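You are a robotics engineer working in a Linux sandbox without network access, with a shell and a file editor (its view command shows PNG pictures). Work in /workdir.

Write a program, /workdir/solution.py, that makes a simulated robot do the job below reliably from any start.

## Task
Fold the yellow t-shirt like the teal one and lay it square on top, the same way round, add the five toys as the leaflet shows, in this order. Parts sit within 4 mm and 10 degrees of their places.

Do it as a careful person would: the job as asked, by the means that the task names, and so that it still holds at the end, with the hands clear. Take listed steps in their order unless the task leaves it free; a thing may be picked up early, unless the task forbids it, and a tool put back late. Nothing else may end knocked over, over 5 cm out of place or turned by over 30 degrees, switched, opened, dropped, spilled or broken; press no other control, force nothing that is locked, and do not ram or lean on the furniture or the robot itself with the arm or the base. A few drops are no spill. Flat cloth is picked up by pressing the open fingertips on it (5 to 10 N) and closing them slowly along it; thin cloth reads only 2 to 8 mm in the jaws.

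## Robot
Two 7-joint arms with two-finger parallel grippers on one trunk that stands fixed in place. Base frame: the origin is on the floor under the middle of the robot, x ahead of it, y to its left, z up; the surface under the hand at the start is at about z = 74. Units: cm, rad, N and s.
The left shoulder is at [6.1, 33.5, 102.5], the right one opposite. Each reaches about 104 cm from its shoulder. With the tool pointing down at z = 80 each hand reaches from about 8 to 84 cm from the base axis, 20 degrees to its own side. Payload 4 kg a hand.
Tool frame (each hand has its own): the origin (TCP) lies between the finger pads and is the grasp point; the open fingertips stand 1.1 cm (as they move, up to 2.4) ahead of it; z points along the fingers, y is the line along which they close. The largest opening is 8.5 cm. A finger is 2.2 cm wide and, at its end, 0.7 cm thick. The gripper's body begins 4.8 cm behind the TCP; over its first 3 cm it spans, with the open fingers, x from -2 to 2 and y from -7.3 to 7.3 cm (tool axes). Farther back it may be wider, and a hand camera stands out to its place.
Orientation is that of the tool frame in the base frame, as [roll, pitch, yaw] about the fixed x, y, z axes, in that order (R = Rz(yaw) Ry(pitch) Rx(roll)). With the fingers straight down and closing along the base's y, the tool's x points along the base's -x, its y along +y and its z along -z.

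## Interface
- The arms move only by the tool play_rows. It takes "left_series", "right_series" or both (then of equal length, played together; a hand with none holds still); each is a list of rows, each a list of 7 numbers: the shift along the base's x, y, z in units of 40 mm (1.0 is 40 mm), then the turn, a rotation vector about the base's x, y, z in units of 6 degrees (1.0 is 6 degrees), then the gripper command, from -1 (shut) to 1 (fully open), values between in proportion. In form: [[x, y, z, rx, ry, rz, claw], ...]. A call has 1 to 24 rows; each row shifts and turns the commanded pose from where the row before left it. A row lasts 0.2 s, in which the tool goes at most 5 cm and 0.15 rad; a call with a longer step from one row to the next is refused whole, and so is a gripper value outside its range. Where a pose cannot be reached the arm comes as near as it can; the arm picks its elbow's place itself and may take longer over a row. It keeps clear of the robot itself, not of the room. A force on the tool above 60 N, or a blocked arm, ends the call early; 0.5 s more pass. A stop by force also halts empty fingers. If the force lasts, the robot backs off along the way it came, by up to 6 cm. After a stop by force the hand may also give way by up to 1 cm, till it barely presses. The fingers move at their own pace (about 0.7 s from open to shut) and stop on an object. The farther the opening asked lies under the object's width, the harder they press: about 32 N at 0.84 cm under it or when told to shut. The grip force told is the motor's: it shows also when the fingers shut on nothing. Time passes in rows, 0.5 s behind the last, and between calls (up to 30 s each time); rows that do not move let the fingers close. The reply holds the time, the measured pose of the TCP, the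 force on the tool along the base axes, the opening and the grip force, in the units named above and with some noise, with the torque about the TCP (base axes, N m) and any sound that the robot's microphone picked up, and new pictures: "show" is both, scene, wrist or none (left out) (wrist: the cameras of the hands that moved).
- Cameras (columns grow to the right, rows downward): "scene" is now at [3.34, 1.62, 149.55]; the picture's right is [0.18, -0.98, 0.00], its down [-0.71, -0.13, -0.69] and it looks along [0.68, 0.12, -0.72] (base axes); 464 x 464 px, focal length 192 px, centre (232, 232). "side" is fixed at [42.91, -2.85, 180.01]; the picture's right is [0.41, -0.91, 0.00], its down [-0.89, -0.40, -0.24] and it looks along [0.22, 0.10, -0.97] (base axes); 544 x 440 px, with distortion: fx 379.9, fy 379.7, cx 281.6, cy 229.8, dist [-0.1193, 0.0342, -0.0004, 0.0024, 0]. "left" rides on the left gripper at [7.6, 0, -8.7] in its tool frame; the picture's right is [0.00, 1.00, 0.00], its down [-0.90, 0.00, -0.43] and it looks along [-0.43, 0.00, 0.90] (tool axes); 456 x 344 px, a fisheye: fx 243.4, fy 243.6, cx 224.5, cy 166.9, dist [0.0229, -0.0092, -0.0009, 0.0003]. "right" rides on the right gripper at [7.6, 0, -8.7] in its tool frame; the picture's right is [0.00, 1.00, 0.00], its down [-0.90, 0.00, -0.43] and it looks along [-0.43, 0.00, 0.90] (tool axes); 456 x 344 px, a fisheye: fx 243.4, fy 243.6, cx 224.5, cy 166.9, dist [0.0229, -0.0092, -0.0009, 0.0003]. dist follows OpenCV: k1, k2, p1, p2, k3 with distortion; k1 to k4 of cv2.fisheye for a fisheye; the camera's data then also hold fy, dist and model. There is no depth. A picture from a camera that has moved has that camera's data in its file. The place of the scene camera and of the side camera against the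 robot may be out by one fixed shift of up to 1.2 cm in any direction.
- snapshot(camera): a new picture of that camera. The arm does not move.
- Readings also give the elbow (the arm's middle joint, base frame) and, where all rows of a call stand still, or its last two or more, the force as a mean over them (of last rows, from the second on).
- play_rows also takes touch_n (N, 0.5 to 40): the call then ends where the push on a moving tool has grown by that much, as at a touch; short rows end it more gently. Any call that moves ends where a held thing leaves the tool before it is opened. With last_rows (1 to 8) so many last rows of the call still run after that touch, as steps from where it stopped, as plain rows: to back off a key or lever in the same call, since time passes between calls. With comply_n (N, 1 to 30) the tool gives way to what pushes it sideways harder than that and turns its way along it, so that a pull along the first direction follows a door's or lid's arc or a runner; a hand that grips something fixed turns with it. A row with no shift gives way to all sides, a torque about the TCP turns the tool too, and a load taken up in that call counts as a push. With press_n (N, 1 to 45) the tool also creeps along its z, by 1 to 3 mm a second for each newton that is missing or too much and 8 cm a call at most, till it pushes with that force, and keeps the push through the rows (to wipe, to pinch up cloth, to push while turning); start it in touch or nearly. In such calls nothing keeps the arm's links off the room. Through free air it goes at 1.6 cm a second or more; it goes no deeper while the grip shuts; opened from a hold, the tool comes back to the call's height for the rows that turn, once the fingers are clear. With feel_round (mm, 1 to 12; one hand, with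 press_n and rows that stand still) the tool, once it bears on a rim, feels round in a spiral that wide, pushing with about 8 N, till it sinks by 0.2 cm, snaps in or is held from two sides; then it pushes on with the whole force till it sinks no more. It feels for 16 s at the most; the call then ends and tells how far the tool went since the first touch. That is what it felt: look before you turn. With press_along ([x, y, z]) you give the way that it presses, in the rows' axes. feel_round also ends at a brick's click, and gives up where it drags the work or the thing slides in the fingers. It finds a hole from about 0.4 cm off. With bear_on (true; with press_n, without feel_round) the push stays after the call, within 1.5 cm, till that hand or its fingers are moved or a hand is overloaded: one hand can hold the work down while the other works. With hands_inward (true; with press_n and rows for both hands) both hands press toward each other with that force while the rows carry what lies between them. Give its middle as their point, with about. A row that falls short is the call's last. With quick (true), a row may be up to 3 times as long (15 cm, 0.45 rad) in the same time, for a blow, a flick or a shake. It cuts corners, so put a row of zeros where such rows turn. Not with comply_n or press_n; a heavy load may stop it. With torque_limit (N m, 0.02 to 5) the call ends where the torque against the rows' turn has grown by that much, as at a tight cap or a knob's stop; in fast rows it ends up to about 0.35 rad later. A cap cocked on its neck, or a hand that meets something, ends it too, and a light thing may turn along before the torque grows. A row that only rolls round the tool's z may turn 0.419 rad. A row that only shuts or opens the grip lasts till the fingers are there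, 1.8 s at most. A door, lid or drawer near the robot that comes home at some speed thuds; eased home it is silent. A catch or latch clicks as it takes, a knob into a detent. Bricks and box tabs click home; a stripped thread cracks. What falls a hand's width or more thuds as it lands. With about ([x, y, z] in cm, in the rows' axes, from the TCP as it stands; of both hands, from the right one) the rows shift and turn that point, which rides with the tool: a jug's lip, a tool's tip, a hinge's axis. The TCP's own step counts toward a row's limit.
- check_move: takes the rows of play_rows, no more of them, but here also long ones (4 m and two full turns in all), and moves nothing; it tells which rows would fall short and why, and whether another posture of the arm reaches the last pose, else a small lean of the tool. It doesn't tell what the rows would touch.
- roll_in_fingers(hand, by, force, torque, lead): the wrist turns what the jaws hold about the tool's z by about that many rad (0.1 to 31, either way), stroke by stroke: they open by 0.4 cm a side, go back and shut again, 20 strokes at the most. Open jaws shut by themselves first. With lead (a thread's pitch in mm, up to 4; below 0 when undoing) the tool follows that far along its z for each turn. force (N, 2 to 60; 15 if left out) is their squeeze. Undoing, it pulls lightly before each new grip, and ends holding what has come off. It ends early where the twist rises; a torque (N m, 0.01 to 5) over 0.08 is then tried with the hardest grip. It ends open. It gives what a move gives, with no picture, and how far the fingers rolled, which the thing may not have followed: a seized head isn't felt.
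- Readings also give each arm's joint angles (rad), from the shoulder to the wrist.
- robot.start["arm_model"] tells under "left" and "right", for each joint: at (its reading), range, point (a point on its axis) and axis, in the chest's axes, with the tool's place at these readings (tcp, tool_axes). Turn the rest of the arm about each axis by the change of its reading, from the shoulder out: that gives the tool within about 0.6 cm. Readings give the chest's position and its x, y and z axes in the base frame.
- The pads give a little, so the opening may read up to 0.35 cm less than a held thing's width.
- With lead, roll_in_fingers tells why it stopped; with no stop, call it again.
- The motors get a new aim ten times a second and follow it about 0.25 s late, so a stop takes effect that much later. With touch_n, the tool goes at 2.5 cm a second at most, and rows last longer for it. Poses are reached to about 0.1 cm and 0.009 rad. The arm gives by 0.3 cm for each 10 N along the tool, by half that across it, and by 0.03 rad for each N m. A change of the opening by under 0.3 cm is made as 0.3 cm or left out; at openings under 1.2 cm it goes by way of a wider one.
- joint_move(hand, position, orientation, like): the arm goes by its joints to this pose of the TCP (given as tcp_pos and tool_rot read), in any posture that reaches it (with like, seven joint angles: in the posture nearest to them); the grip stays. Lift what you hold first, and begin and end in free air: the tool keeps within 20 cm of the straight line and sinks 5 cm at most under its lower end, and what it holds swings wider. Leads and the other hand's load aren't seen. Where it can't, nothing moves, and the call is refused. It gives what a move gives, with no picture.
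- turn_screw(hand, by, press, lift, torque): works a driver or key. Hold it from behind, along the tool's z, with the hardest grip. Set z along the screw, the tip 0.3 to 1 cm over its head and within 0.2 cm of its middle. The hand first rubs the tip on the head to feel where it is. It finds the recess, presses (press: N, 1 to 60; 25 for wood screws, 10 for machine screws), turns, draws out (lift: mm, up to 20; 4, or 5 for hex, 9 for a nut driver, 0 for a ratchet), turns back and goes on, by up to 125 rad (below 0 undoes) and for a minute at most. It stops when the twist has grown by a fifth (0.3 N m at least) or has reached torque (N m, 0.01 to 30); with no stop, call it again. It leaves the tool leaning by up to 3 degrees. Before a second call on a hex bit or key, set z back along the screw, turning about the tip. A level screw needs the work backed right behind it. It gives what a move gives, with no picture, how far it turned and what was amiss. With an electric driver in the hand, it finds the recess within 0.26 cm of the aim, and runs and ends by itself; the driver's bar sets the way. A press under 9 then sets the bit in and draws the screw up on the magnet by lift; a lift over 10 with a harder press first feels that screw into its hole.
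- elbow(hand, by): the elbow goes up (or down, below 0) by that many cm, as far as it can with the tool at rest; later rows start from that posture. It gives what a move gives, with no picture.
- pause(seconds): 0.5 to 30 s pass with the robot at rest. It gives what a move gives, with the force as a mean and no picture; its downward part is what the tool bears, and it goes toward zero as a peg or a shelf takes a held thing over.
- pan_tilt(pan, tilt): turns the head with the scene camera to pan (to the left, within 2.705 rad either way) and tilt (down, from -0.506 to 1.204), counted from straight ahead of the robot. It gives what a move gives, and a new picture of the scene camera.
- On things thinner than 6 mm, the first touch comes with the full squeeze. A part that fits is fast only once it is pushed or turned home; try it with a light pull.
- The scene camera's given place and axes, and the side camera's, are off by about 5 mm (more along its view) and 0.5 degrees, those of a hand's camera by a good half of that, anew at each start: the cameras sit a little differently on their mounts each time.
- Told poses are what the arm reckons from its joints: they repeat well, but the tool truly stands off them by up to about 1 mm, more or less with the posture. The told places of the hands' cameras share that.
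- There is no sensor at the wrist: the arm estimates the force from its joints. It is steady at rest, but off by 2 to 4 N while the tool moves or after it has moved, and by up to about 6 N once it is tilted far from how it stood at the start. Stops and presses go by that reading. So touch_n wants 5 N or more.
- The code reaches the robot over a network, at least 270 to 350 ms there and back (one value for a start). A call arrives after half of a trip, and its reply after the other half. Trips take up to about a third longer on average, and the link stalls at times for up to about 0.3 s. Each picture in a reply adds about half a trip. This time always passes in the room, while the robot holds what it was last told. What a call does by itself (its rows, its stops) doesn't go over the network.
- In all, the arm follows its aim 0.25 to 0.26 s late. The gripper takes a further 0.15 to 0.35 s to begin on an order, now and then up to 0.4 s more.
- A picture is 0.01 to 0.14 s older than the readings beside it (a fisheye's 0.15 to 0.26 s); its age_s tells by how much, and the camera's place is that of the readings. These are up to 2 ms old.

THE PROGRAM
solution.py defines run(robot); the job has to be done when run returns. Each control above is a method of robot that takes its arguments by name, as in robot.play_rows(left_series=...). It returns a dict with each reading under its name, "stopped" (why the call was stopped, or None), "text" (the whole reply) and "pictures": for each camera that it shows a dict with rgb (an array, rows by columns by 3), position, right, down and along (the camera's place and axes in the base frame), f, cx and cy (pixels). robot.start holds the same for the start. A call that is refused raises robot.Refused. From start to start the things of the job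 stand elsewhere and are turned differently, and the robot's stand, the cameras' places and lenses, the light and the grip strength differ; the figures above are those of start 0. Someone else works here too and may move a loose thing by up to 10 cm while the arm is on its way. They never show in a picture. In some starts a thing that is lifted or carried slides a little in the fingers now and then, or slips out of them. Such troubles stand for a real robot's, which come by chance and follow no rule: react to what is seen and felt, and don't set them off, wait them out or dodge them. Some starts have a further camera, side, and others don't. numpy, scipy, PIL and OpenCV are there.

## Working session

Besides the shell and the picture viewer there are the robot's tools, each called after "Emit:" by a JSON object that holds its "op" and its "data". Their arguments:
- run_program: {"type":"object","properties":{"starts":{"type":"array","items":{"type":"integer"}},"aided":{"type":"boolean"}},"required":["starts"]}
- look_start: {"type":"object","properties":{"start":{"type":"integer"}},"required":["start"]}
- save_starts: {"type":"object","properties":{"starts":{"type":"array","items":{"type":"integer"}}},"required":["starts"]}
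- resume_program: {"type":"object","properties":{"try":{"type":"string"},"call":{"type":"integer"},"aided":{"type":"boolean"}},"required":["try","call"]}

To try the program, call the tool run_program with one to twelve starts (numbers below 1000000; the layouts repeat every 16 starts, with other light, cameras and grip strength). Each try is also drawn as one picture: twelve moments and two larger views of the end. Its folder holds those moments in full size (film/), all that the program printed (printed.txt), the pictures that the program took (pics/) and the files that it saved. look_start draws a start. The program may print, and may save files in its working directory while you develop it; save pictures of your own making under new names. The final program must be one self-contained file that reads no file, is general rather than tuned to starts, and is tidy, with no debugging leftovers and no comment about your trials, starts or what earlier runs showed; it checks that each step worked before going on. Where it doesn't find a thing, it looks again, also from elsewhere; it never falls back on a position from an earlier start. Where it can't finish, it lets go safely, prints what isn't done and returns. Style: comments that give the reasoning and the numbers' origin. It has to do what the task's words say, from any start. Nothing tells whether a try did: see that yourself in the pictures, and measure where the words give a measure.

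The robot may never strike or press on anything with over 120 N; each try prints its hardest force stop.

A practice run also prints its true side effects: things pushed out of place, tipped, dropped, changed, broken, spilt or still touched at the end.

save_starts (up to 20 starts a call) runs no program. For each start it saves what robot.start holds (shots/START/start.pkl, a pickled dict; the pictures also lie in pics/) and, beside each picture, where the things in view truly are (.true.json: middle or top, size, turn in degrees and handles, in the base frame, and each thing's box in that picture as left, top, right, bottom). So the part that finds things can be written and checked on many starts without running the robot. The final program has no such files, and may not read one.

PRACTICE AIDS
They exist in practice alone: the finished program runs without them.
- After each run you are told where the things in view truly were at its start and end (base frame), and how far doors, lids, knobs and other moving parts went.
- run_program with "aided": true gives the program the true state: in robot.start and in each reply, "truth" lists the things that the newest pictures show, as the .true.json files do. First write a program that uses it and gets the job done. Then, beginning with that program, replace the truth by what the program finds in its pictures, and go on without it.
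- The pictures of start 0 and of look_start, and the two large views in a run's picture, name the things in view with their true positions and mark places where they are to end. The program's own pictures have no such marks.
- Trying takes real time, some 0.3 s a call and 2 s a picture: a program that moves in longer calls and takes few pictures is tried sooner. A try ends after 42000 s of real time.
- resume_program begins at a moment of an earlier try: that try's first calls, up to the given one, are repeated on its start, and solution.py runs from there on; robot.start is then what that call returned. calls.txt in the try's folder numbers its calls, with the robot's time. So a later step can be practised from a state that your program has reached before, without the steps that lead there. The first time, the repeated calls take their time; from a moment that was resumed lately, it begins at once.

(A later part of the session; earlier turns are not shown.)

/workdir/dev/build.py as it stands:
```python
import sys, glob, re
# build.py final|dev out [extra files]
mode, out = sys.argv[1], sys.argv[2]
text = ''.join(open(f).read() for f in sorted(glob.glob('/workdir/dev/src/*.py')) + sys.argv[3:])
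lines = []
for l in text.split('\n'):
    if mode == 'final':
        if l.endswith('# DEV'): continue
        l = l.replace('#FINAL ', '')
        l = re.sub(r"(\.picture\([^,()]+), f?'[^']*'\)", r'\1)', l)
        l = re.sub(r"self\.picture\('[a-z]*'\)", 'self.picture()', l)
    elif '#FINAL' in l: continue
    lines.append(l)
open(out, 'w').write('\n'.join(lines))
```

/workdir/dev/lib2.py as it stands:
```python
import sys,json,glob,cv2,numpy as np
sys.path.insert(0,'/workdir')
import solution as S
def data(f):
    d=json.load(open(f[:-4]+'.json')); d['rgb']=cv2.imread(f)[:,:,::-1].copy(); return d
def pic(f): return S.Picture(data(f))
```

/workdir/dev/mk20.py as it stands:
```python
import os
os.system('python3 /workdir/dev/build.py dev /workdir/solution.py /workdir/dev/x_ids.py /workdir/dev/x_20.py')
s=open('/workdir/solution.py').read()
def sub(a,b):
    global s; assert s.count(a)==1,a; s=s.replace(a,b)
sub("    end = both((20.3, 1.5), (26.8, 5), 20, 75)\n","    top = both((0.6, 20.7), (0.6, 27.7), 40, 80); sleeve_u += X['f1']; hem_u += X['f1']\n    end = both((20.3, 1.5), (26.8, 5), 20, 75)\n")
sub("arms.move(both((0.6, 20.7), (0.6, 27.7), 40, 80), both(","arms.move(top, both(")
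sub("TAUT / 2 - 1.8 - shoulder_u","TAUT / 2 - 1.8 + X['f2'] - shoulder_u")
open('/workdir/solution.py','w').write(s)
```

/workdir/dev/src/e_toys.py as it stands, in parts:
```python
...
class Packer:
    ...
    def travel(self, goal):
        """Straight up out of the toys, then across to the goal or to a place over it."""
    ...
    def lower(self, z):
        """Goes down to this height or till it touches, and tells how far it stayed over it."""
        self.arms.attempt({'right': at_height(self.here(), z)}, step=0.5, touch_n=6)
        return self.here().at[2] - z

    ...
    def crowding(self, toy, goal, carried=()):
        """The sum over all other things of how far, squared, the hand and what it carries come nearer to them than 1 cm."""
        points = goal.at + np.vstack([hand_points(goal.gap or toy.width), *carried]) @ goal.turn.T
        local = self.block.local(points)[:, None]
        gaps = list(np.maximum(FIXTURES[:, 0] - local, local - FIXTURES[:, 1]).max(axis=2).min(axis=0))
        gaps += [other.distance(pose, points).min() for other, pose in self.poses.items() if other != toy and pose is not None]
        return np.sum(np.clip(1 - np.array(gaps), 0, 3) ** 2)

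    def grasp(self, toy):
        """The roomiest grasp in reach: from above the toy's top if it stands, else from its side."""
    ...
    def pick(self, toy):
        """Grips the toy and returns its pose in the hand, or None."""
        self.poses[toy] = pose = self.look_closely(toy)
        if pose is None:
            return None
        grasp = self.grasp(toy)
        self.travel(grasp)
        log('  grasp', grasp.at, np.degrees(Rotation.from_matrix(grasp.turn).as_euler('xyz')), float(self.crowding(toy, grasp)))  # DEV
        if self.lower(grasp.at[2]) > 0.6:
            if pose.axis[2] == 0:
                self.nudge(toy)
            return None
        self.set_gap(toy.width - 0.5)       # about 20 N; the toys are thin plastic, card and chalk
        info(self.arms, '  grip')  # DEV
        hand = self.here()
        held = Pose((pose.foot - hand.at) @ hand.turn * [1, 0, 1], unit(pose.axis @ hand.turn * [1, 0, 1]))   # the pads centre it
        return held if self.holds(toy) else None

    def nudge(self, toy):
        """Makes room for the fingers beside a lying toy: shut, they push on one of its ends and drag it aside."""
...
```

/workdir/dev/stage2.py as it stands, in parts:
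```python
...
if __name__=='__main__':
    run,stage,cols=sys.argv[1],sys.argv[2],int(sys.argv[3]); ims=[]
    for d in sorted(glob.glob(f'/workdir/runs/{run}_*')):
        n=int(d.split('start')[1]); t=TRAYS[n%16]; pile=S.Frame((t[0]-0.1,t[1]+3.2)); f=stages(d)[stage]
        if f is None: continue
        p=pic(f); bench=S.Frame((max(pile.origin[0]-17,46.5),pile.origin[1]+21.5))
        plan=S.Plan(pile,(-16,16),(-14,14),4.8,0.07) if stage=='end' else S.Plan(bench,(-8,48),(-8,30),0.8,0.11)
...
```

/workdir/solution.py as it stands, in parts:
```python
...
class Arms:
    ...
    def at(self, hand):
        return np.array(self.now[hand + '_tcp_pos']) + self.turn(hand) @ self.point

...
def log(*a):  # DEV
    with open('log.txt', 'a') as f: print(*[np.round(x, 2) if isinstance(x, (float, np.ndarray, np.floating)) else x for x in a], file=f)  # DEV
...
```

```bash
cd /workdir; python3 - <<'EOF'
def sub(f,a,b):
    f='dev/src/'+f; s=open(f).read(); assert s.count(a)==1,(f,a,s.count(a)); open(f,'w').write(s.replace(a,b))
sub('e_toys.py','''        self.travel(grasp)
        log('  grasp', grasp.at, np.degrees(Rotation.from_matrix(grasp.turn).as_euler('xyz')), float(self.crowding(toy, grasp)))  # DEV
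        if self.lower(grasp.at[2]) > 0.6:
            if pose.axis[2] == 0:
                self.nudge(toy)
            return None
''','''        log('  grasp', grasp.at, np.degrees(Rotation.from_matrix(grasp.turn).as_euler('xyz')), float(self.crowding(toy, grasp)))  # DEV
        self.travel(grasp)
        lying = pose.axis[2] == 0
        # A crowding of 2.5 means that a finger would come down half a cm inside something.
        if lying and self.crowding(toy, grasp) > 2.5 or self.lower(grasp.at[2]) > 0.6:
            if lying:
                self.nudge(toy)
            return None
''')
EOF
python3 dev/mk20.py; python3 dev/lint.py solution.py | grep undefined; python3 dev/eq.py /workdir/dev/sol_019.py /workdir/solution.py 2>&1 | tail -4; python3 /tmp/t5.py | tail -2
```

```text
diff 23 left_series (17, 7) (17, 7) 0.04165097481511856
diff 23 right_series (17, 7) (17, 7) 0.003159487096874969
diff 25 right_series (10, 7) (10, 7) 0.006756450416721016
diff 26 left_series (9, 7) (9, 7) 0.018516712640337135
 foot [  1. -12.  -1.] axis [-0. -0.  1.] z [ 0.    0.77 -0.64]
0.08767986297607422
```

Emit:
{"op": "run_program", "data": {"starts": [224,225,226,227,229,230,231,233,235,237,238,239], "aided": true}}

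```text
start 224: the program ran to its end; ended at 1188 s after 570 calls; force stops 0; side effects: none; picture: runs/020_start224/film.png
truly, at the start (base frame, cm): yellow t-shirt middle [77.9, 41.2, 74.2], its own corners (two of the hem, then the upper outer ends) [[54.2, 25.4, 74.2], [55.4, 58.7, 74.2], [90.3, 66.0, 74.3], [88.5, 15.6, 74.3]], the middle of its top edge [98.2, 40.5, 74.2], 100% lying open; bubble bottle middle [62.8, -26.8, 78.6], turned 46.0 degrees; kaleidoscope middle [76.6, -32.7, 79.2], turned 96.0 degrees; dough tub middle [51.0, -34.9, 77.3], turned 103.0 degrees; sidewalk chalk middle [72.3, -27.2, 78.5], turned -17.0 degrees; bead tube middle [64.9, -35.9, 77.9], turned -39.0 degrees; gift tray middle [65.0, -5.5, 75.8], turned -90.0 degrees; folded teal t-shirt middle [64.9, -2.3, 75.4], turned -90.0 degrees
truly, at the end (base frame, cm): yellow t-shirt middle [64.1, -1.5, 78.0], its own corners (two of the hem, then the upper outer ends) [[70.9, 0.3, 77.7], [74.1, -5.2, 77.3], [67.4, 1.6, 78.5], [70.8, -6.2, 79.2]], the middle of its top edge [75.0, -2.4, 76.6], 28% lying open; bubble bottle middle [54.2, -17.1, 79.0], turned 104.0 degrees; kaleidoscope middle [59.9, -17.0, 79.6], turned 100.0 degrees; dough tub middle [65.5, -16.9, 77.7], turned 104.0 degrees; sidewalk chalk middle [71.0, -16.8, 78.9], turned -24.0 degrees; bead tube middle [76.7, -16.7, 78.3], turned 66.0 degrees; gift tray middle [65.2, -4.7, 75.8], turned -89.0 degrees; folded teal t-shirt middle [65.0, -1.5, 75.4], turned -89.0 degrees; gift tray leaflet middle [97.7, -9.5, 87.3], turned -101.0 degrees
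{'f1': 0, 'f2': 0} []
DONE

start 225: the program ran to its end; ended at 717 s after 346 calls; force stops 0; side effects: none; picture: runs/020_start225/film.png
truly, at the start (base frame, cm): yellow t-shirt middle [68.3, 42.2, 74.2], its own corners (two of the hem, then the upper outer ends) [[48.4, 21.8, 74.2], [42.6, 54.6, 74.2], [75.2, 69.1, 74.3], [84.0, 19.4, 74.3]], the middle of its top edge [88.3, 45.8, 74.2], 100% lying open; bubble bottle middle [49.7, -26.0, 78.6], turned -110.0 degrees; kaleidoscope middle [56.4, -28.3, 79.2], turned 142.0 degrees; dough tub middle [55.9, -39.9, 77.3], turned -31.0 degrees; sidewalk chalk middle [44.0, -27.5, 78.5], turned -125.0 degrees; bead tube middle [39.0, -38.1, 77.9], turned -78.0 degrees; folded teal t-shirt middle [54.9, -2.3, 75.4], turned -90.0 degrees; gift tray middle [55.0, -5.5, 75.8], turned -90.0 degrees; gift tray leaflet middle [87.0, -12.2, 87.3], turned -101.0 degrees
truly, at the end (base frame, cm): yellow t-shirt middle [53.9, -2.3, 78.1], its own corners (two of the hem, then the upper outer ends) [[60.9, 1.3, 78.8], [63.5, -3.8, 77.6], [57.4, -0.6, 77.7], [60.2, -7.3, 78.7]], the middle of its top edge [65.1, -3.2, 76.6], 27% lying open; bubble bottle middle [43.8, -17.9, 79.0], turned -109.0 degrees; kaleidoscope middle [49.5, -17.8, 79.6], turned -143.0 degrees; dough tub middle [55.2, -17.8, 77.7], turned -31.0 degrees; sidewalk chalk middle [60.5, -17.7, 78.9], turned -125.0 degrees; bead tube middle [66.2, -17.8, 78.3], turned -45.0 degrees; gift tray middle [55.0, -5.5, 75.8], turned -90.0 degrees; folded teal t-shirt middle [54.9, -2.3, 75.4], turned -90.0 degrees; gift tray leaflet middle [87.0, -12.2, 87.3], turned -101.0 degrees
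{'f1': -1.5, 'f2': 0} []
DONE

start 226: the program ran to its end; ended at 846 s after 398 calls; force stops 0; side effects: none; picture: runs/020_start226/film.png
truly, at the start (base frame, cm): yellow t-shirt middle [70.1, 43.5, 74.2], its own corners (two of the hem, then the upper outer ends) [[46.0, 28.3, 74.2], [48.0, 61.5, 74.2], [83.2, 67.9, 74.3], [80.0, 17.6, 74.3]], the middle of its top edge [90.3, 42.2, 74.2], 100% lying open; bubble bottle middle [67.3, -29.7, 78.6], turned 159.0 degrees; kaleidoscope middle [72.0, -36.3, 79.2], turned 60.0 degrees; dough tub middle [47.2, -28.9, 77.3], turned 53.0 degrees; sidewalk chalk middle [64.6, -41.2, 78.5], turned 164.0 degrees; bead tube middle [45.0, -38.4, 77.9], turned -122.0 degrees; folded teal t-shirt middle [59.9, -2.3, 75.4], turned -90.0 degrees; gift tray middle [60.0, -5.5, 75.8], turned -90.0 degrees
truly, at the end (base frame, cm): yellow t-shirt middle [58.7, -2.4, 77.9], its own corners (two of the hem, then the upper outer ends) [[66.9, 0.0, 77.5], [69.6, -6.7, 77.3], [63.2, 0.3, 77.6], [65.7, -5.6, 77.8]], the middle of its top edge [69.6, -3.6, 76.9], 27% lying open; bubble bottle middle [48.8, -17.7, 79.0], turned 160.0 degrees; kaleidoscope middle [54.3, -17.8, 79.6], turned 61.0 degrees; dough tub middle [60.1, -17.7, 77.7], turned 53.0 degrees; sidewalk chalk middle [65.5, -17.7, 78.9], turned 168.0 degrees; bead tube middle [71.2, -17.7, 78.3], turned 156.0 degrees; gift tray middle [60.0, -5.5, 75.8], turned -90.0 degrees; folded teal t-shirt middle [59.9, -2.3, 75.4], turned -90.0 degrees; gift tray leaflet middle [90.9, -13.2, 87.3], turned -76.0 degrees
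{'f1': 0, 'f2': -1} ['a part sticks out by 1.6 cm']
DONE

start 227: the program ran to its end; ended at 577 s after 279 calls; force stops 0; side effects: none; picture: runs/020_start227/film.png
truly, at the start (base frame, cm): yellow t-shirt middle [67.3, 39.9, 74.2], its own corners (two of the hem, then the upper outer ends) [[45.5, 21.4, 74.2], [42.9, 54.6, 74.2], [76.8, 65.9, 74.3], [80.7, 15.6, 74.3]], the middle of its top edge [87.5, 41.4, 74.2], 100% lying open; bubble bottle middle [60.3, -37.1, 78.6], turned 83.0 degrees; kaleidoscope middle [53.8, -25.4, 79.2], turned -126.0 degrees; dough tub middle [47.9, -36.4, 77.3], turned -126.0 degrees; sidewalk chalk middle [60.3, -25.9, 78.5], turned -13.0 degrees; bead tube middle [43.6, -27.6, 77.9], turned -107.0 degrees; folded teal t-shirt middle [54.9, -2.3, 75.4], turned -90.0 degrees; gift tray middle [55.0, -5.5, 75.8], turned -90.0 degrees
truly, at the end (base frame, cm): yellow t-shirt middle [54.4, -1.4, 77.9], its own corners (two of the hem, then the upper outer ends) [[60.6, 1.7, 77.2], [63.7, -7.0, 77.7], [57.9, 2.4, 78.1], [62.4, -2.9, 77.3]], the middle of its top edge [66.0, -2.4, 76.6], 29% lying open; bubble bottle middle [43.8, -17.8, 79.0], turned 83.0 degrees; kaleidoscope middle [49.4, -17.8, 79.6], turned -126.0 degrees; dough tub middle [55.1, -17.7, 77.7], turned -126.0 degrees; sidewalk chalk middle [60.6, -17.8, 78.9], turned -66.0 degrees; bead tube middle [66.3, -17.8, 78.3], turned -108.0 degrees; gift tray middle [55.0, -5.5, 75.8], turned -90.0 degrees; folded teal t-shirt middle [54.9, -2.3, 75.4], turned -90.0 degrees; gift tray leaflet middle [92.8, -10.5, 87.3], turned -88.0 degrees
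{'f1': -1.5, 'f2': -1} []
DONE

start 229: the program ran to its end; ended at 694 s after 368 calls; force stops 0; side effects: none; picture: runs/020_start229/film.png
truly, at the start (base frame, cm): yellow t-shirt middle [72.8, 36.1, 74.2], its own corners (two of the hem, then the upper outer ends) [[50.2, 18.8, 74.2], [49.1, 52.0, 74.2], [83.5, 61.7, 74.3], [85.1, 11.3, 74.3]], the middle of its top edge [93.1, 36.8, 74.2], 100% lying open; bubble bottle middle [75.5, -45.8, 78.6], turned 70.0 degrees; kaleidoscope middle [46.2, -46.8, 79.2], turned 7.0 degrees; dough tub middle [58.5, -46.2, 77.3], turned 87.0 degrees; sidewalk chalk middle [54.5, -39.2, 78.5], turned -77.0 degrees; bead tube middle [73.0, -38.0, 77.9], turned 54.0 degrees; gift tray middle [60.0, -15.5, 75.8], turned -90.0 degrees; folded teal t-shirt middle [59.9, -12.3, 75.4], turned -90.0 degrees
truly, at the end (base frame, cm): yellow t-shirt middle [58.8, -11.5, 77.9], its own corners (two of the hem, then the upper outer ends) [[66.1, -8.9, 77.8], [68.2, -15.3, 77.5], [62.9, -8.2, 77.7], [64.3, -16.6, 78.9]], the middle of its top edge [69.6, -11.2, 76.6], 28% lying open; bubble bottle middle [48.9, -27.9, 79.0], turned 116.0 degrees; kaleidoscope middle [54.6, -27.9, 79.6], turned 12.0 degrees; dough tub middle [60.2, -27.8, 77.7], turned 87.0 degrees; sidewalk chalk middle [65.7, -27.7, 78.9], turned -82.0 degrees; bead tube middle [71.4, -27.8, 78.3], turned 158.0 degrees; gift tray middle [60.1, -15.5, 75.8], turned -90.0 degrees; folded teal t-shirt middle [59.9, -12.4, 75.4], turned -90.0 degrees; gift tray leaflet middle [90.3, -21.0, 87.3], turned -92.0 degrees
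{'f1': -1.5, 'f2': 0} []
DONE

start 230: the program ran to its end; ended at 565 s after 264 calls; force stops 0; side effects: gift chalk on the floor; picture: runs/020_start230/film.png
truly, at the start (base frame, cm): yellow t-shirt middle [72.9, 40.0, 74.2], its own corners (two of the hem, then the upper outer ends) [[53.6, 19.0, 74.2], [46.9, 51.6, 74.2], [79.0, 67.0, 74.3], [89.2, 17.5, 74.3]], the middle of its top edge [92.7, 44.0, 74.2], 100% lying open; bubble bottle middle [69.4, -32.5, 78.6], turned -29.0 degrees; kaleidoscope middle [54.0, -36.0, 79.2], turned 122.0 degrees; dough tub middle [45.6, -32.4, 77.3], turned -59.0 degrees; sidewalk chalk middle [61.5, -30.1, 78.5], turned -133.0 degrees; bead tube middle [66.4, -40.9, 77.9], turned -54.0 degrees; gift tray middle [60.0, -10.5, 75.8], turned -90.0 degrees; folded teal t-shirt middle [59.9, -7.3, 75.4], turned -90.0 degrees; gift tray leaflet middle [89.8, -19.9, 87.3], turned -84.0 degrees
truly, at the end (base frame, cm): yellow t-shirt middle [58.9, -7.8, 77.8], its own corners (two of the hem, then the upper outer ends) [[65.4, -5.5, 78.1], [68.5, -10.8, 77.3], [63.1, -4.0, 78.3], [65.3, -12.1, 78.4]], the middle of its top edge [70.3, -9.2, 76.6], 29% lying open; bubble bottle middle [48.6, -22.8, 79.0], turned -29.0 degrees; kaleidoscope middle [54.3, -22.8, 79.6], turned 122.0 degrees; dough tub middle [59.9, -22.8, 77.7], turned -59.0 degrees; sidewalk chalk middle [42.3, -69.1, 1.2], turned 48.0 degrees; bead tube middle [66.4, -40.9, 77.9], turned -54.0 degrees; gift tray middle [60.0, -10.5, 75.8], turned -90.0 degrees; folded teal t-shirt middle [59.9, -7.3, 75.4], turned -90.0 degrees
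{'f1': 0, 'f2': -1} []
FAILED the chalk is not to be found

start 231: the program ran to its end; ended at 648 s after 324 calls; force stops 0; side effects: none; picture: runs/020_start231/film.png
truly, at the start (base frame, cm): yellow t-shirt middle [67.6, 33.2, 74.2], its own corners (two of the hem, then the upper outer ends) [[45.0, 15.9, 74.2], [44.0, 49.2, 74.2], [78.3, 58.8, 74.3], [79.8, 8.3, 74.3]], the middle of its top edge [87.9, 33.8, 74.2], 100% lying open; bubble bottle middle [54.6, -42.5, 78.6], turned 127.0 degrees; kaleidoscope middle [58.3, -35.6, 79.2], turned 28.0 degrees; dough tub middle [60.9, -50.2, 77.3], turned -94.0 degrees; sidewalk chalk middle [44.6, -46.5, 78.5], turned -154.0 degrees; bead tube middle [77.0, -47.9, 77.9], turned -77.0 degrees; gift tray middle [60.0, -15.5, 75.8], turned -90.0 degrees; folded teal t-shirt middle [59.9, -12.3, 75.4], turned -90.0 degrees
truly, at the end (base frame, cm): yellow t-shirt middle [58.5, -12.4, 77.7], its own corners (two of the hem, then the upper outer ends) [[65.6, -11.7, 78.0], [68.3, -22.6, 77.1], [63.4, -10.0, 77.9], [65.5, -17.0, 78.2]], the middle of its top edge [69.6, -12.0, 76.6], 28% lying open; bubble bottle middle [48.7, -27.8, 79.0], turned 127.0 degrees; kaleidoscope middle [54.4, -27.9, 79.6], turned 28.0 degrees; dough tub middle [60.0, -27.8, 77.7], turned -98.0 degrees; sidewalk chalk middle [65.7, -27.9, 78.9], turned -154.0 degrees; bead tube middle [83.5, -66.1, 75.8], turned 124.0 degrees; smoke stack middle [79.0, -74.5, 75.5], turned -90.0 degrees; engine cab middle [80.0, -82.5, 76.3], turned -98.0 degrees; engine boiler middle [72.0, -81.8, 76.7], turned -84.0 degrees; blue wagon middle [89.0, -81.9, 75.5], turned -94.0 degrees; purple wagon middle [85.5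, -96.4, 75.5], turned -87.0 degrees; orange wagon middle [94.5, -97.9, 75.5], turned -92.0 degrees; gift tray middle [60.0, -15.5, 75.8], turned -90.0 degrees
{'f1': -1.5, 'f2': -1} ['a part sticks out by 1.6 cm']
FAILED the bead tube is out of reach

start 233: the program ran to its end; ended at 1185 s after 588 calls; force stops 0; side effects: none; picture: runs/020_start233/film.png
truly, at the start (base frame, cm): yellow t-shirt middle [73.8, 36.0, 74.2], its own corners (two of the hem, then the upper outer ends) [[50.2, 20.0, 74.2], [51.1, 53.3, 74.2], [86.0, 60.9, 74.3], [84.5, 10.5, 74.3]], the middle of its top edge [94.1, 35.4, 74.2], 100% lying open; bubble bottle middle [50.0, -30.4, 78.6], turned 4.0 degrees; kaleidoscope middle [59.1, -33.3, 79.2], turned 80.0 degrees; dough tub middle [64.9, -41.5, 77.3], turned -106.0 degrees; sidewalk chalk middle [72.1, -37.7, 78.5], turned -121.0 degrees; bead tube middle [79.3, -43.6, 77.9], turned -14.0 degrees; folded teal t-shirt middle [59.9, -7.3, 75.4], turned -90.0 degrees; gift tray middle [60.0, -10.5, 75.8], turned -90.0 degrees
truly, at the end (base frame, cm): yellow t-shirt middle [58.9, -7.1, 77.9], its own corners (two of the hem, then the upper outer ends) [[66.5, -6.5, 77.6], [67.5, -14.3, 77.8], [62.6, -3.7, 78.1], [67.0, -9.1, 77.3]], the middle of its top edge [70.1, -7.7, 76.6], 29% lying open; bubble bottle middle [48.7, -22.8, 79.0], turned 4.0 degrees; kaleidoscope middle [54.4, -22.7, 79.6], turned 81.0 degrees; dough tub middle [59.8, -22.9, 77.7], turned -106.0 degrees; sidewalk chalk middle [65.6, -22.8, 78.9], turned 177.0 degrees; bead tube middle [47.1, -28.8, 75.7], turned 69.0 degrees; gift tray middle [59.9, -10.5, 75.8], turned -90.0 degrees; folded teal t-shirt middle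 [59.8, -7.3, 75.4], turned -91.0 degrees; gift tray leaflet middle [91.7, -16.9, 87.3], turned -84.0 degrees
{'f1': 0, 'f2': 0} []
FAILED the bead tube would not go into its hole

start 235: the program ran to its end; ended at 688 s after 348 calls; force stops 0; side effects: none; picture: runs/020_start235/film.png
truly, at the start (base frame, cm): yellow t-shirt middle [75.4, 28.4, 74.2], its own corners (two of the hem, then the upper outer ends) [[51.4, 13.0, 74.2], [53.1, 46.2, 74.2], [88.2, 53.0, 74.3], [85.6, 2.6, 74.3]], the middle of its top edge [95.7, 27.3, 74.2], 100% lying open; bubble bottle middle [51.1, -45.7, 78.6], turned -57.0 degrees; kaleidoscope middle [71.0, -46.6, 79.2], turned 56.0 degrees; dough tub middle [60.4, -43.6, 77.3], turned -53.0 degrees; sidewalk chalk middle [50.8, -52.1, 78.5], turned -1.0 degrees; bead tube middle [67.7, -55.6, 77.9], turned 83.0 degrees; gift tray middle [65.0, -20.5, 75.8], turned -90.0 degrees; folded teal t-shirt middle [64.9, -17.3, 75.4], turned -90.0 degrees
truly, at the end (base frame, cm): yellow t-shirt middle [63.6, -17.6, 78.1], its own corners (two of the hem, then the upper outer ends) [[70.5, -13.8, 77.2], [73.2, -19.4, 77.4], [68.9, -15.8, 77.6], [69.8, -22.2, 79.0]], the middle of its top edge [74.1, -19.5, 76.7], 25% lying open; bubble bottle middle [53.7, -32.7, 79.0], turned -57.0 degrees; kaleidoscope middle [59.4, -32.8, 79.6], turned 56.0 degrees; dough tub middle [65.1, -32.7, 77.7], turned -53.0 degrees; sidewalk chalk middle [70.5, -32.8, 78.9], turned -1.0 degrees; bead tube middle [76.2, -32.8, 78.3], turned 10.0 degrees; gift tray middle [65.0, -20.5, 75.8], turned -90.0 degrees; folded teal t-shirt middle [64.9, -17.3, 75.4], turned -90.0 degrees; gift tray leaflet middle [97.3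, -28.3, 87.3], turned -74.0 degrees
{'f1': -1.5, 'f2': 0} ['a part sticks out by 1.6 cm']
DONE

start 237: the program ran to its end; ended at 1311 s after 598 calls; force stops 0; side effects: none; picture: runs/020_start237/film.png
truly, at the start (base frame, cm): yellow t-shirt middle [59.9, 46.6, 74.2], its own corners (two of the hem, then the upper outer ends) [[37.0, 29.6, 74.2], [36.5, 62.9, 74.2], [71.0, 72.0, 74.3], [71.7, 21.6, 74.3]], the middle of its top edge [80.2, 46.9, 74.2], 100% lying open; bubble bottle middle [72.1, -35.1, 78.6], turned -16.0 degrees; kaleidoscope middle [52.8, -26.3, 79.2], turned -175.0 degrees; dough tub middle [38.7, -28.2, 77.3], turned -15.0 degrees; sidewalk chalk middle [35.4, -34.0, 78.5], turned 68.0 degrees; bead tube middle [59.8, -30.8, 77.9], turned 9.0 degrees; folded teal t-shirt middle [49.9, 2.7, 75.4], turned -90.0 degrees; gift tray middle [50.0, -0.5, 75.8], turned -90.0 degrees; gift tray leaflet middle [82.0, -7.7, 87.3], turned -108.0 degrees
truly, at the end (base frame, cm): yellow t-shirt middle [51.3, 1.1, 77.9], its own corners (two of the hem, then the upper outer ends) [[57.7, 5.4, 77.6], [60.0, -4.7, 77.2], [54.8, 5.5, 77.7], [59.4, -1.2, 77.4]], the middle of its top edge [63.5, 0.7, 76.6], 29% lying open; bubble bottle middle [43.3, -14.9, 79.0], turned -25.0 degrees; kaleidoscope middle [48.9, -14.3, 79.6], turned -163.0 degrees; dough tub middle [54.5, -13.6, 77.7], turned 17.0 degrees; sidewalk chalk middle [52.6, -18.9, 75.2], turned 101.0 degrees; bead tube middle [59.8, -30.8, 77.9], turned 9.0 degrees; gift tray middle [53.2, -1.5, 75.8], turned -84.0 degrees; folded teal t-shirt middle [52.7, 1.6, 75.4], turned -84.0 degrees; gift tray leaflet middle [82.1, -7.7, 87.3], turned -108.0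 degrees
{'f1': 0, 'f2': -1} []
FAILED the chalk would not go into its hole

start 238: the program ran to its end; ended at 944 s after 427 calls; force stops 0; side effects: none; picture: runs/020_start238/film.png
truly, at the start (base frame, cm): yellow t-shirt middle [58.8, 33.3, 74.2], its own corners (two of the hem, then the upper outer ends) [[38.1, 13.7, 74.2], [33.6, 46.6, 74.2], [66.7, 59.9, 74.3], [73.6, 9.9, 74.3]], the middle of its top edge [78.9, 36.1, 74.2], 100% lying open; bubble bottle middle [58.5, -50.2, 78.6], turned -57.0 degrees; kaleidoscope middle [61.1, -36.0, 79.2], turned -2.0 degrees; dough tub middle [41.4, -36.5, 77.3], turned 140.0 degrees; sidewalk chalk middle [34.9, -37.6, 78.5], turned 15.0 degrees; bead tube middle [50.1, -44.8, 77.9], turned 120.0 degrees; folded teal t-shirt middle [49.9, -12.3, 75.4], turned -90.0 degrees; gift tray middle [50.0, -15.5, 75.8], turned -90.0 degrees
truly, at the end (base frame, cm): yellow t-shirt middle [48.1, -11.1, 77.9], its own corners (two of the hem, then the upper outer ends) [[55.6, -4.1, 77.5], [55.6, -20.5, 77.8], [51.5, -11.6, 77.0], [54.5, -13.7, 77.4]], the middle of its top edge [59.6, -12.7, 76.6], 30% lying open; bubble bottle middle [39.4, -27.7, 79.0], turned -57.0 degrees; kaleidoscope middle [45.0, -27.8, 79.6], turned -1.0 degrees; dough tub middle [50.7, -27.8, 77.7], turned -150.0 degrees; sidewalk chalk middle [56.1, -27.7, 78.9], turned -7.0 degrees; bead tube middle [61.8, -27.6, 78.3], turned 177.0 degrees; gift tray middle [50.4, -15.3, 75.8], turned -89.0 degrees; folded teal t-shirt middle [50.3, -12.2, 75.4], turned -90.0 degrees; gift tray leaflet middle [82.6, -24.2, 87.3], turned -99.0 degrees
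{'f1': 0, 'f2': 0} ['its size is off by 2.9 cm']
DONE

start 239: the program ran to its end; ended at 764 s after 357 calls; force stops 0; side effects: none; picture: runs/020_start239/film.png
truly, at the start (base frame, cm): yellow t-shirt middle [64.4, 29.7, 74.2], its own corners (two of the hem, then the upper outer ends) [[43.2, 10.6, 74.2], [39.6, 43.7, 74.2], [73.1, 56.0, 74.3], [78.5, 5.9, 74.3]], the middle of its top edge [84.6, 31.9, 74.2], 100% lying open; bubble bottle middle [48.7, -44.6, 78.6], turned 177.0 degrees; kaleidoscope middle [68.2, -49.3, 79.2], turned 10.0 degrees; dough tub middle [41.5, -48.0, 77.3], turned 76.0 degrees; sidewalk chalk middle [71.7, -43.6, 78.5], turned 67.0 degrees; bead tube middle [57.5, -47.8, 77.9], turned -150.0 degrees; gift tray middle [55.0, -20.5, 75.8], turned -90.0 degrees; folded teal t-shirt middle [54.9, -17.3, 75.4], turned -90.0 degrees
truly, at the end (base frame, cm): yellow t-shirt middle [53.2, -18.2, 77.9], its own corners (two of the hem, then the upper outer ends) [[60.7, -18.4, 77.5], [61.7, -24.2, 77.9], [57.7, -14.5, 77.4], [60.3, -22.7, 77.9]], the middle of its top edge [64.3, -20.9, 76.6], 27% lying open; bubble bottle middle [44.0, -32.7, 79.0], turned 177.0 degrees; kaleidoscope middle [49.4, -32.8, 79.6], turned 10.0 degrees; dough tub middle [55.1, -32.7, 77.7], turned 76.0 degrees; sidewalk chalk middle [60.8, -32.7, 78.9], turned -25.0 degrees; bead tube middle [66.3, -32.8, 78.3], turned -88.0 degrees; gift tray middle [55.0, -20.5, 75.8], turned -90.0 degrees; folded teal t-shirt middle [54.9, -17.3, 75.4], turned -90.0 degrees; gift tray leaflet middle [88.1, -30.3, 87.3], turned -82.0 degrees
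{'f1': -1.5, 'f2': -1} ['its collar is off the middle by 3.0 cm']
DONE
```

```bash
cd /workdir; python3 dev/build.py final solution.py; python3 dev/shear.py 020; grep -h "{'f1'" runs/020_*/printed.txt | cut -c1-24 | tr '\n' ' '; echo; grep -H "^shut\|^heading" runs/020_*/log.txt | awk '{split($1,a,"[/:]"); s=substr(a[2],10); if(a[4]=="shut"){n=split($0,b,"]"); split(b[2],l," "); split(b[3],r," "); o[s]=o[s]" | "l[1]" "r[1]} else o[s]=o[s]" |h"$2" sl"$4" sh"$6} END{for(k in o) print k,o[k]}' | sort
sed -i "s/^    run,stage,cols=sys.argv\[1\],sys.argv\[2\],int(sys.argv\[3\]); ims=\[\]/    run,stage,cols=sys.argv[1],sys.argv[2],int(sys.argv[3]); ims=[]; from shear import get/; s/f=stages(d)\[stage\]/f=get(d)[stage]/; s/p=pic(f); bench/p=f; bench/" dev/stage2.py; for s in "end 4" "flip 6" "tuck 6"; do python3 dev/stage2.py 020 $s; done
```

```text
        f_righ  f_yaw  f_hem    yaw    off    wid  taper    hem   tips    cac   coff    len   Ecac  Eneck Eneck_     EL     ER  Enear   Emid    Ewn    Ewf     Eu   Erel
020  224    9.4   -2.5   -8.0    1.6   -0.2   16.6   -0.0   -6.7   -3.7   -2.6   -0.2   42.6   -4.8   -1.0    9.1    3.7   -5.9    0.1   -0.0   16.5   19.1  -11.0   -0.8
020  225    9.4   -2.9   -8.0    1.6   -0.3   16.5    0.2   -5.0   -1.6   -2.4   -0.0   42.2   -4.3   -0.8    9.6    6.4   -1.2    0.4   -0.4   16.5   18.6  -10.8   -1.1
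020  226    8.9   -1.7   -9.2    0.6    0.0   16.6    0.2   -6.0   -4.8   -3.2    0.1   42.1   -6.4   -1.4    8.7    2.5   -4.4    0.3   -0.5   17.7   19.6  -11.6   -0.7
020  227    8.5   -1.2   -7.5    2.5   -0.5   17.0   -1.1   -6.3   -4.6   -3.0   -0.1   41.8   -2.8   -0.0   10.4    7.9   -3.8    0.4    0.8   16.7   20.0   -9.8   -1.3
020  229    8.9   -2.2   -8.8    0.6    0.4   16.1    0.4   -3.0   -2.7   -3.5    0.7   41.4   -2.3    1.6    9.0    4.4   -3.6    0.1    1.3   16.9   19.1  -11.0    0.1
020  230    9.1   -1.5   -8.4    1.0   -1.0   16.8    0.1   -5.0   -3.1   -3.4   -0.3   42.3   -6.0   -1.8    9.0    1.6   -5.0    0.3   -0.5   17.6   19.4  -11.4   -1.0
020  231    9.2   -3.9  -13.5   -0.7    0.3   16.4    0.5   -7.3   -4.5   -4.0    1.2   42.1   -4.9    0.2    8.5    4.7   -9.5   -1.7   -0.1   16.8   20.8  -11.4    0.8
020  233    8.9   -2.9  -12.0    0.2   -0.0   16.5    0.3   -7.0   -5.4   -3.1    1.0   41.7   -3.6   -0.6    9.4    8.8   -7.6   -2.0   -0.3   16.4   21.0  -10.6   -0.5
020  235    8.7   -1.5   -4.8    1.6   -0.9   16.5    0.5   -5.2    8.9   -1.4   -0.6   42.5   -2.6   -2.4    8.0    0.4   -3.1    3.9   -0.6   17.3   18.2  -11.6   -1.7
020  237    8.4    1.1   -4.3    4.1   -0.7   16.5   -0.2   -5.0   -4.1   -5.3   -0.2   42.0   -5.9   -1.6    9.4   -0.1   -9.9   -3.4    0.4   16.5   19.2  -11.0   -1.1
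020  238    6.9   -1.0  -17.1   -0.9   -0.1   17.3    0.3   -7.7   -9.5   -8.1    1.7   42.0  -12.5   -0.8    8.3    2.3   -4.3   -3.6    0.5   19.0   20.8  -11.8   -0.8
020  239   10.0   -3.0  -11.9    1.4   -1.1   16.3    0.3   -8.8   -4.6   -4.8   -0.3   42.3  -11.0   -2.8    8.3    0.3   -7.4   -3.5   -0.5   17.0   19.2  -11.8   -1.4
mean        8.9   -1.9   -9.5    1.1   -0.3   16.6    0.1   -6.1   -3.3   -3.7    0.3   42.1   -5.6   -1.0    9.0    3.6   -5.5   -0.7    0.0   17.1   19.6  -11.2   -0.8
sd          0.7    1.2    3.5    1.3    0.5    0.3    0.4    1.5    4.1    1.6    0.7    0.3    3.1    1.1    0.6    2.8    2.6    2.1    0.6    0.7    0.8    0.6    0.7
Ecac       0.28  -0.10   0.63   0.27   0.23  -0.39  -0.20   0.65   0.55   0.81  -0.29  -0.26   1.00   0.44   0.47   0.48   0.20   0.68   0.14  -0.66  -0.28   0.63   0.15
Eneck     -0.18  -0.21  -0.20  -0.32   0.83  -0.10  -0.11   0.39  -0.29  -0.01   0.57  -0.74   0.44   1.00   0.39   0.63   0.11   0.00   0.75  -0.16   0.37   0.48   0.72
Erel       0.04  -0.46  -0.46  -0.60   0.84  -0.28   0.34   0.05  -0.37  -0.14   0.70  -0.42   0.15   0.72  -0.10   0.33  -0.36  -0.24   0.31  -0.08   0.55  -0.03   1.00
{'f1': 0, 'f2': 0} [] {'f1': -1.5, 'f2': 0} [] {'f1': 0, 'f2': -1} ['a  {'f1': -1.5, 'f2': -1} [ {'f1': -1.5, 'f2': 0} [] {'f1': 0, 'f2': -1} [] {'f1': -1.5, 'f2': -1} [ {'f1': 0, 'f2': 0} [] {'f1': -1.5, 'f2': 0} [' {'f1': 0, 'f2': -1} [] {'f1': 0, 'f2': 0} ['its {'f1': -1.5, 'f2': -1} [ 
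224  | 0.44 0.44 |h25 sl0.95 sh-0.25 | 0.32 0.48 | 0.76 0.76
225  | 0.56 0.59 |h15 sl1.85 sh0.4 | 0.59 0.66 | 0.59 0.66
226  | 0.4 0.28 |h15 sl1.61 sh-1.09 | 0.32 0.48 | 0.68 0.68
227  | 0.36 0.41 |h25 sl1.76 sh-0.35 | 0.41 0.36 | 0.8 0.71
229  | 0.48 0.68 |h15 sl2.89 sh0.79 | 0.52 0.28 | 0.84 0.76
230  | 0.4 0.32 |h15 sl1.86 sh-0.91 | 0.43 0.32 | 0.72 0.72
231  | 0.27 0.3 |h15 sl3.13 sh-0.45 | 0.49 0.27 | 0.84 0.84
233  | 0.32 0.37 |h15 sl2.78 sh0.5 | 0.64 0.32 | 0.71 0.64
235  | 0.36 0.48 |h15 sl1.47 sh0.33 | 0.36 0.64 | 0.8 0.71
237  | 0.37 0.53 |h25 sl1.5 sh-0.78 | 0.43 0.28 | 0.78 0.81
238  | 0.36 0.24 | 0.36 0.53 |h15 sl3.23 sh0.5 | 0.43 0.48 | 0.76 0.4 | 0.76 0.76
239  | 0.3 0.55 |h15 sl2.19 sh-1.25 | 0.41 0.3 | 0.81 0.81
```

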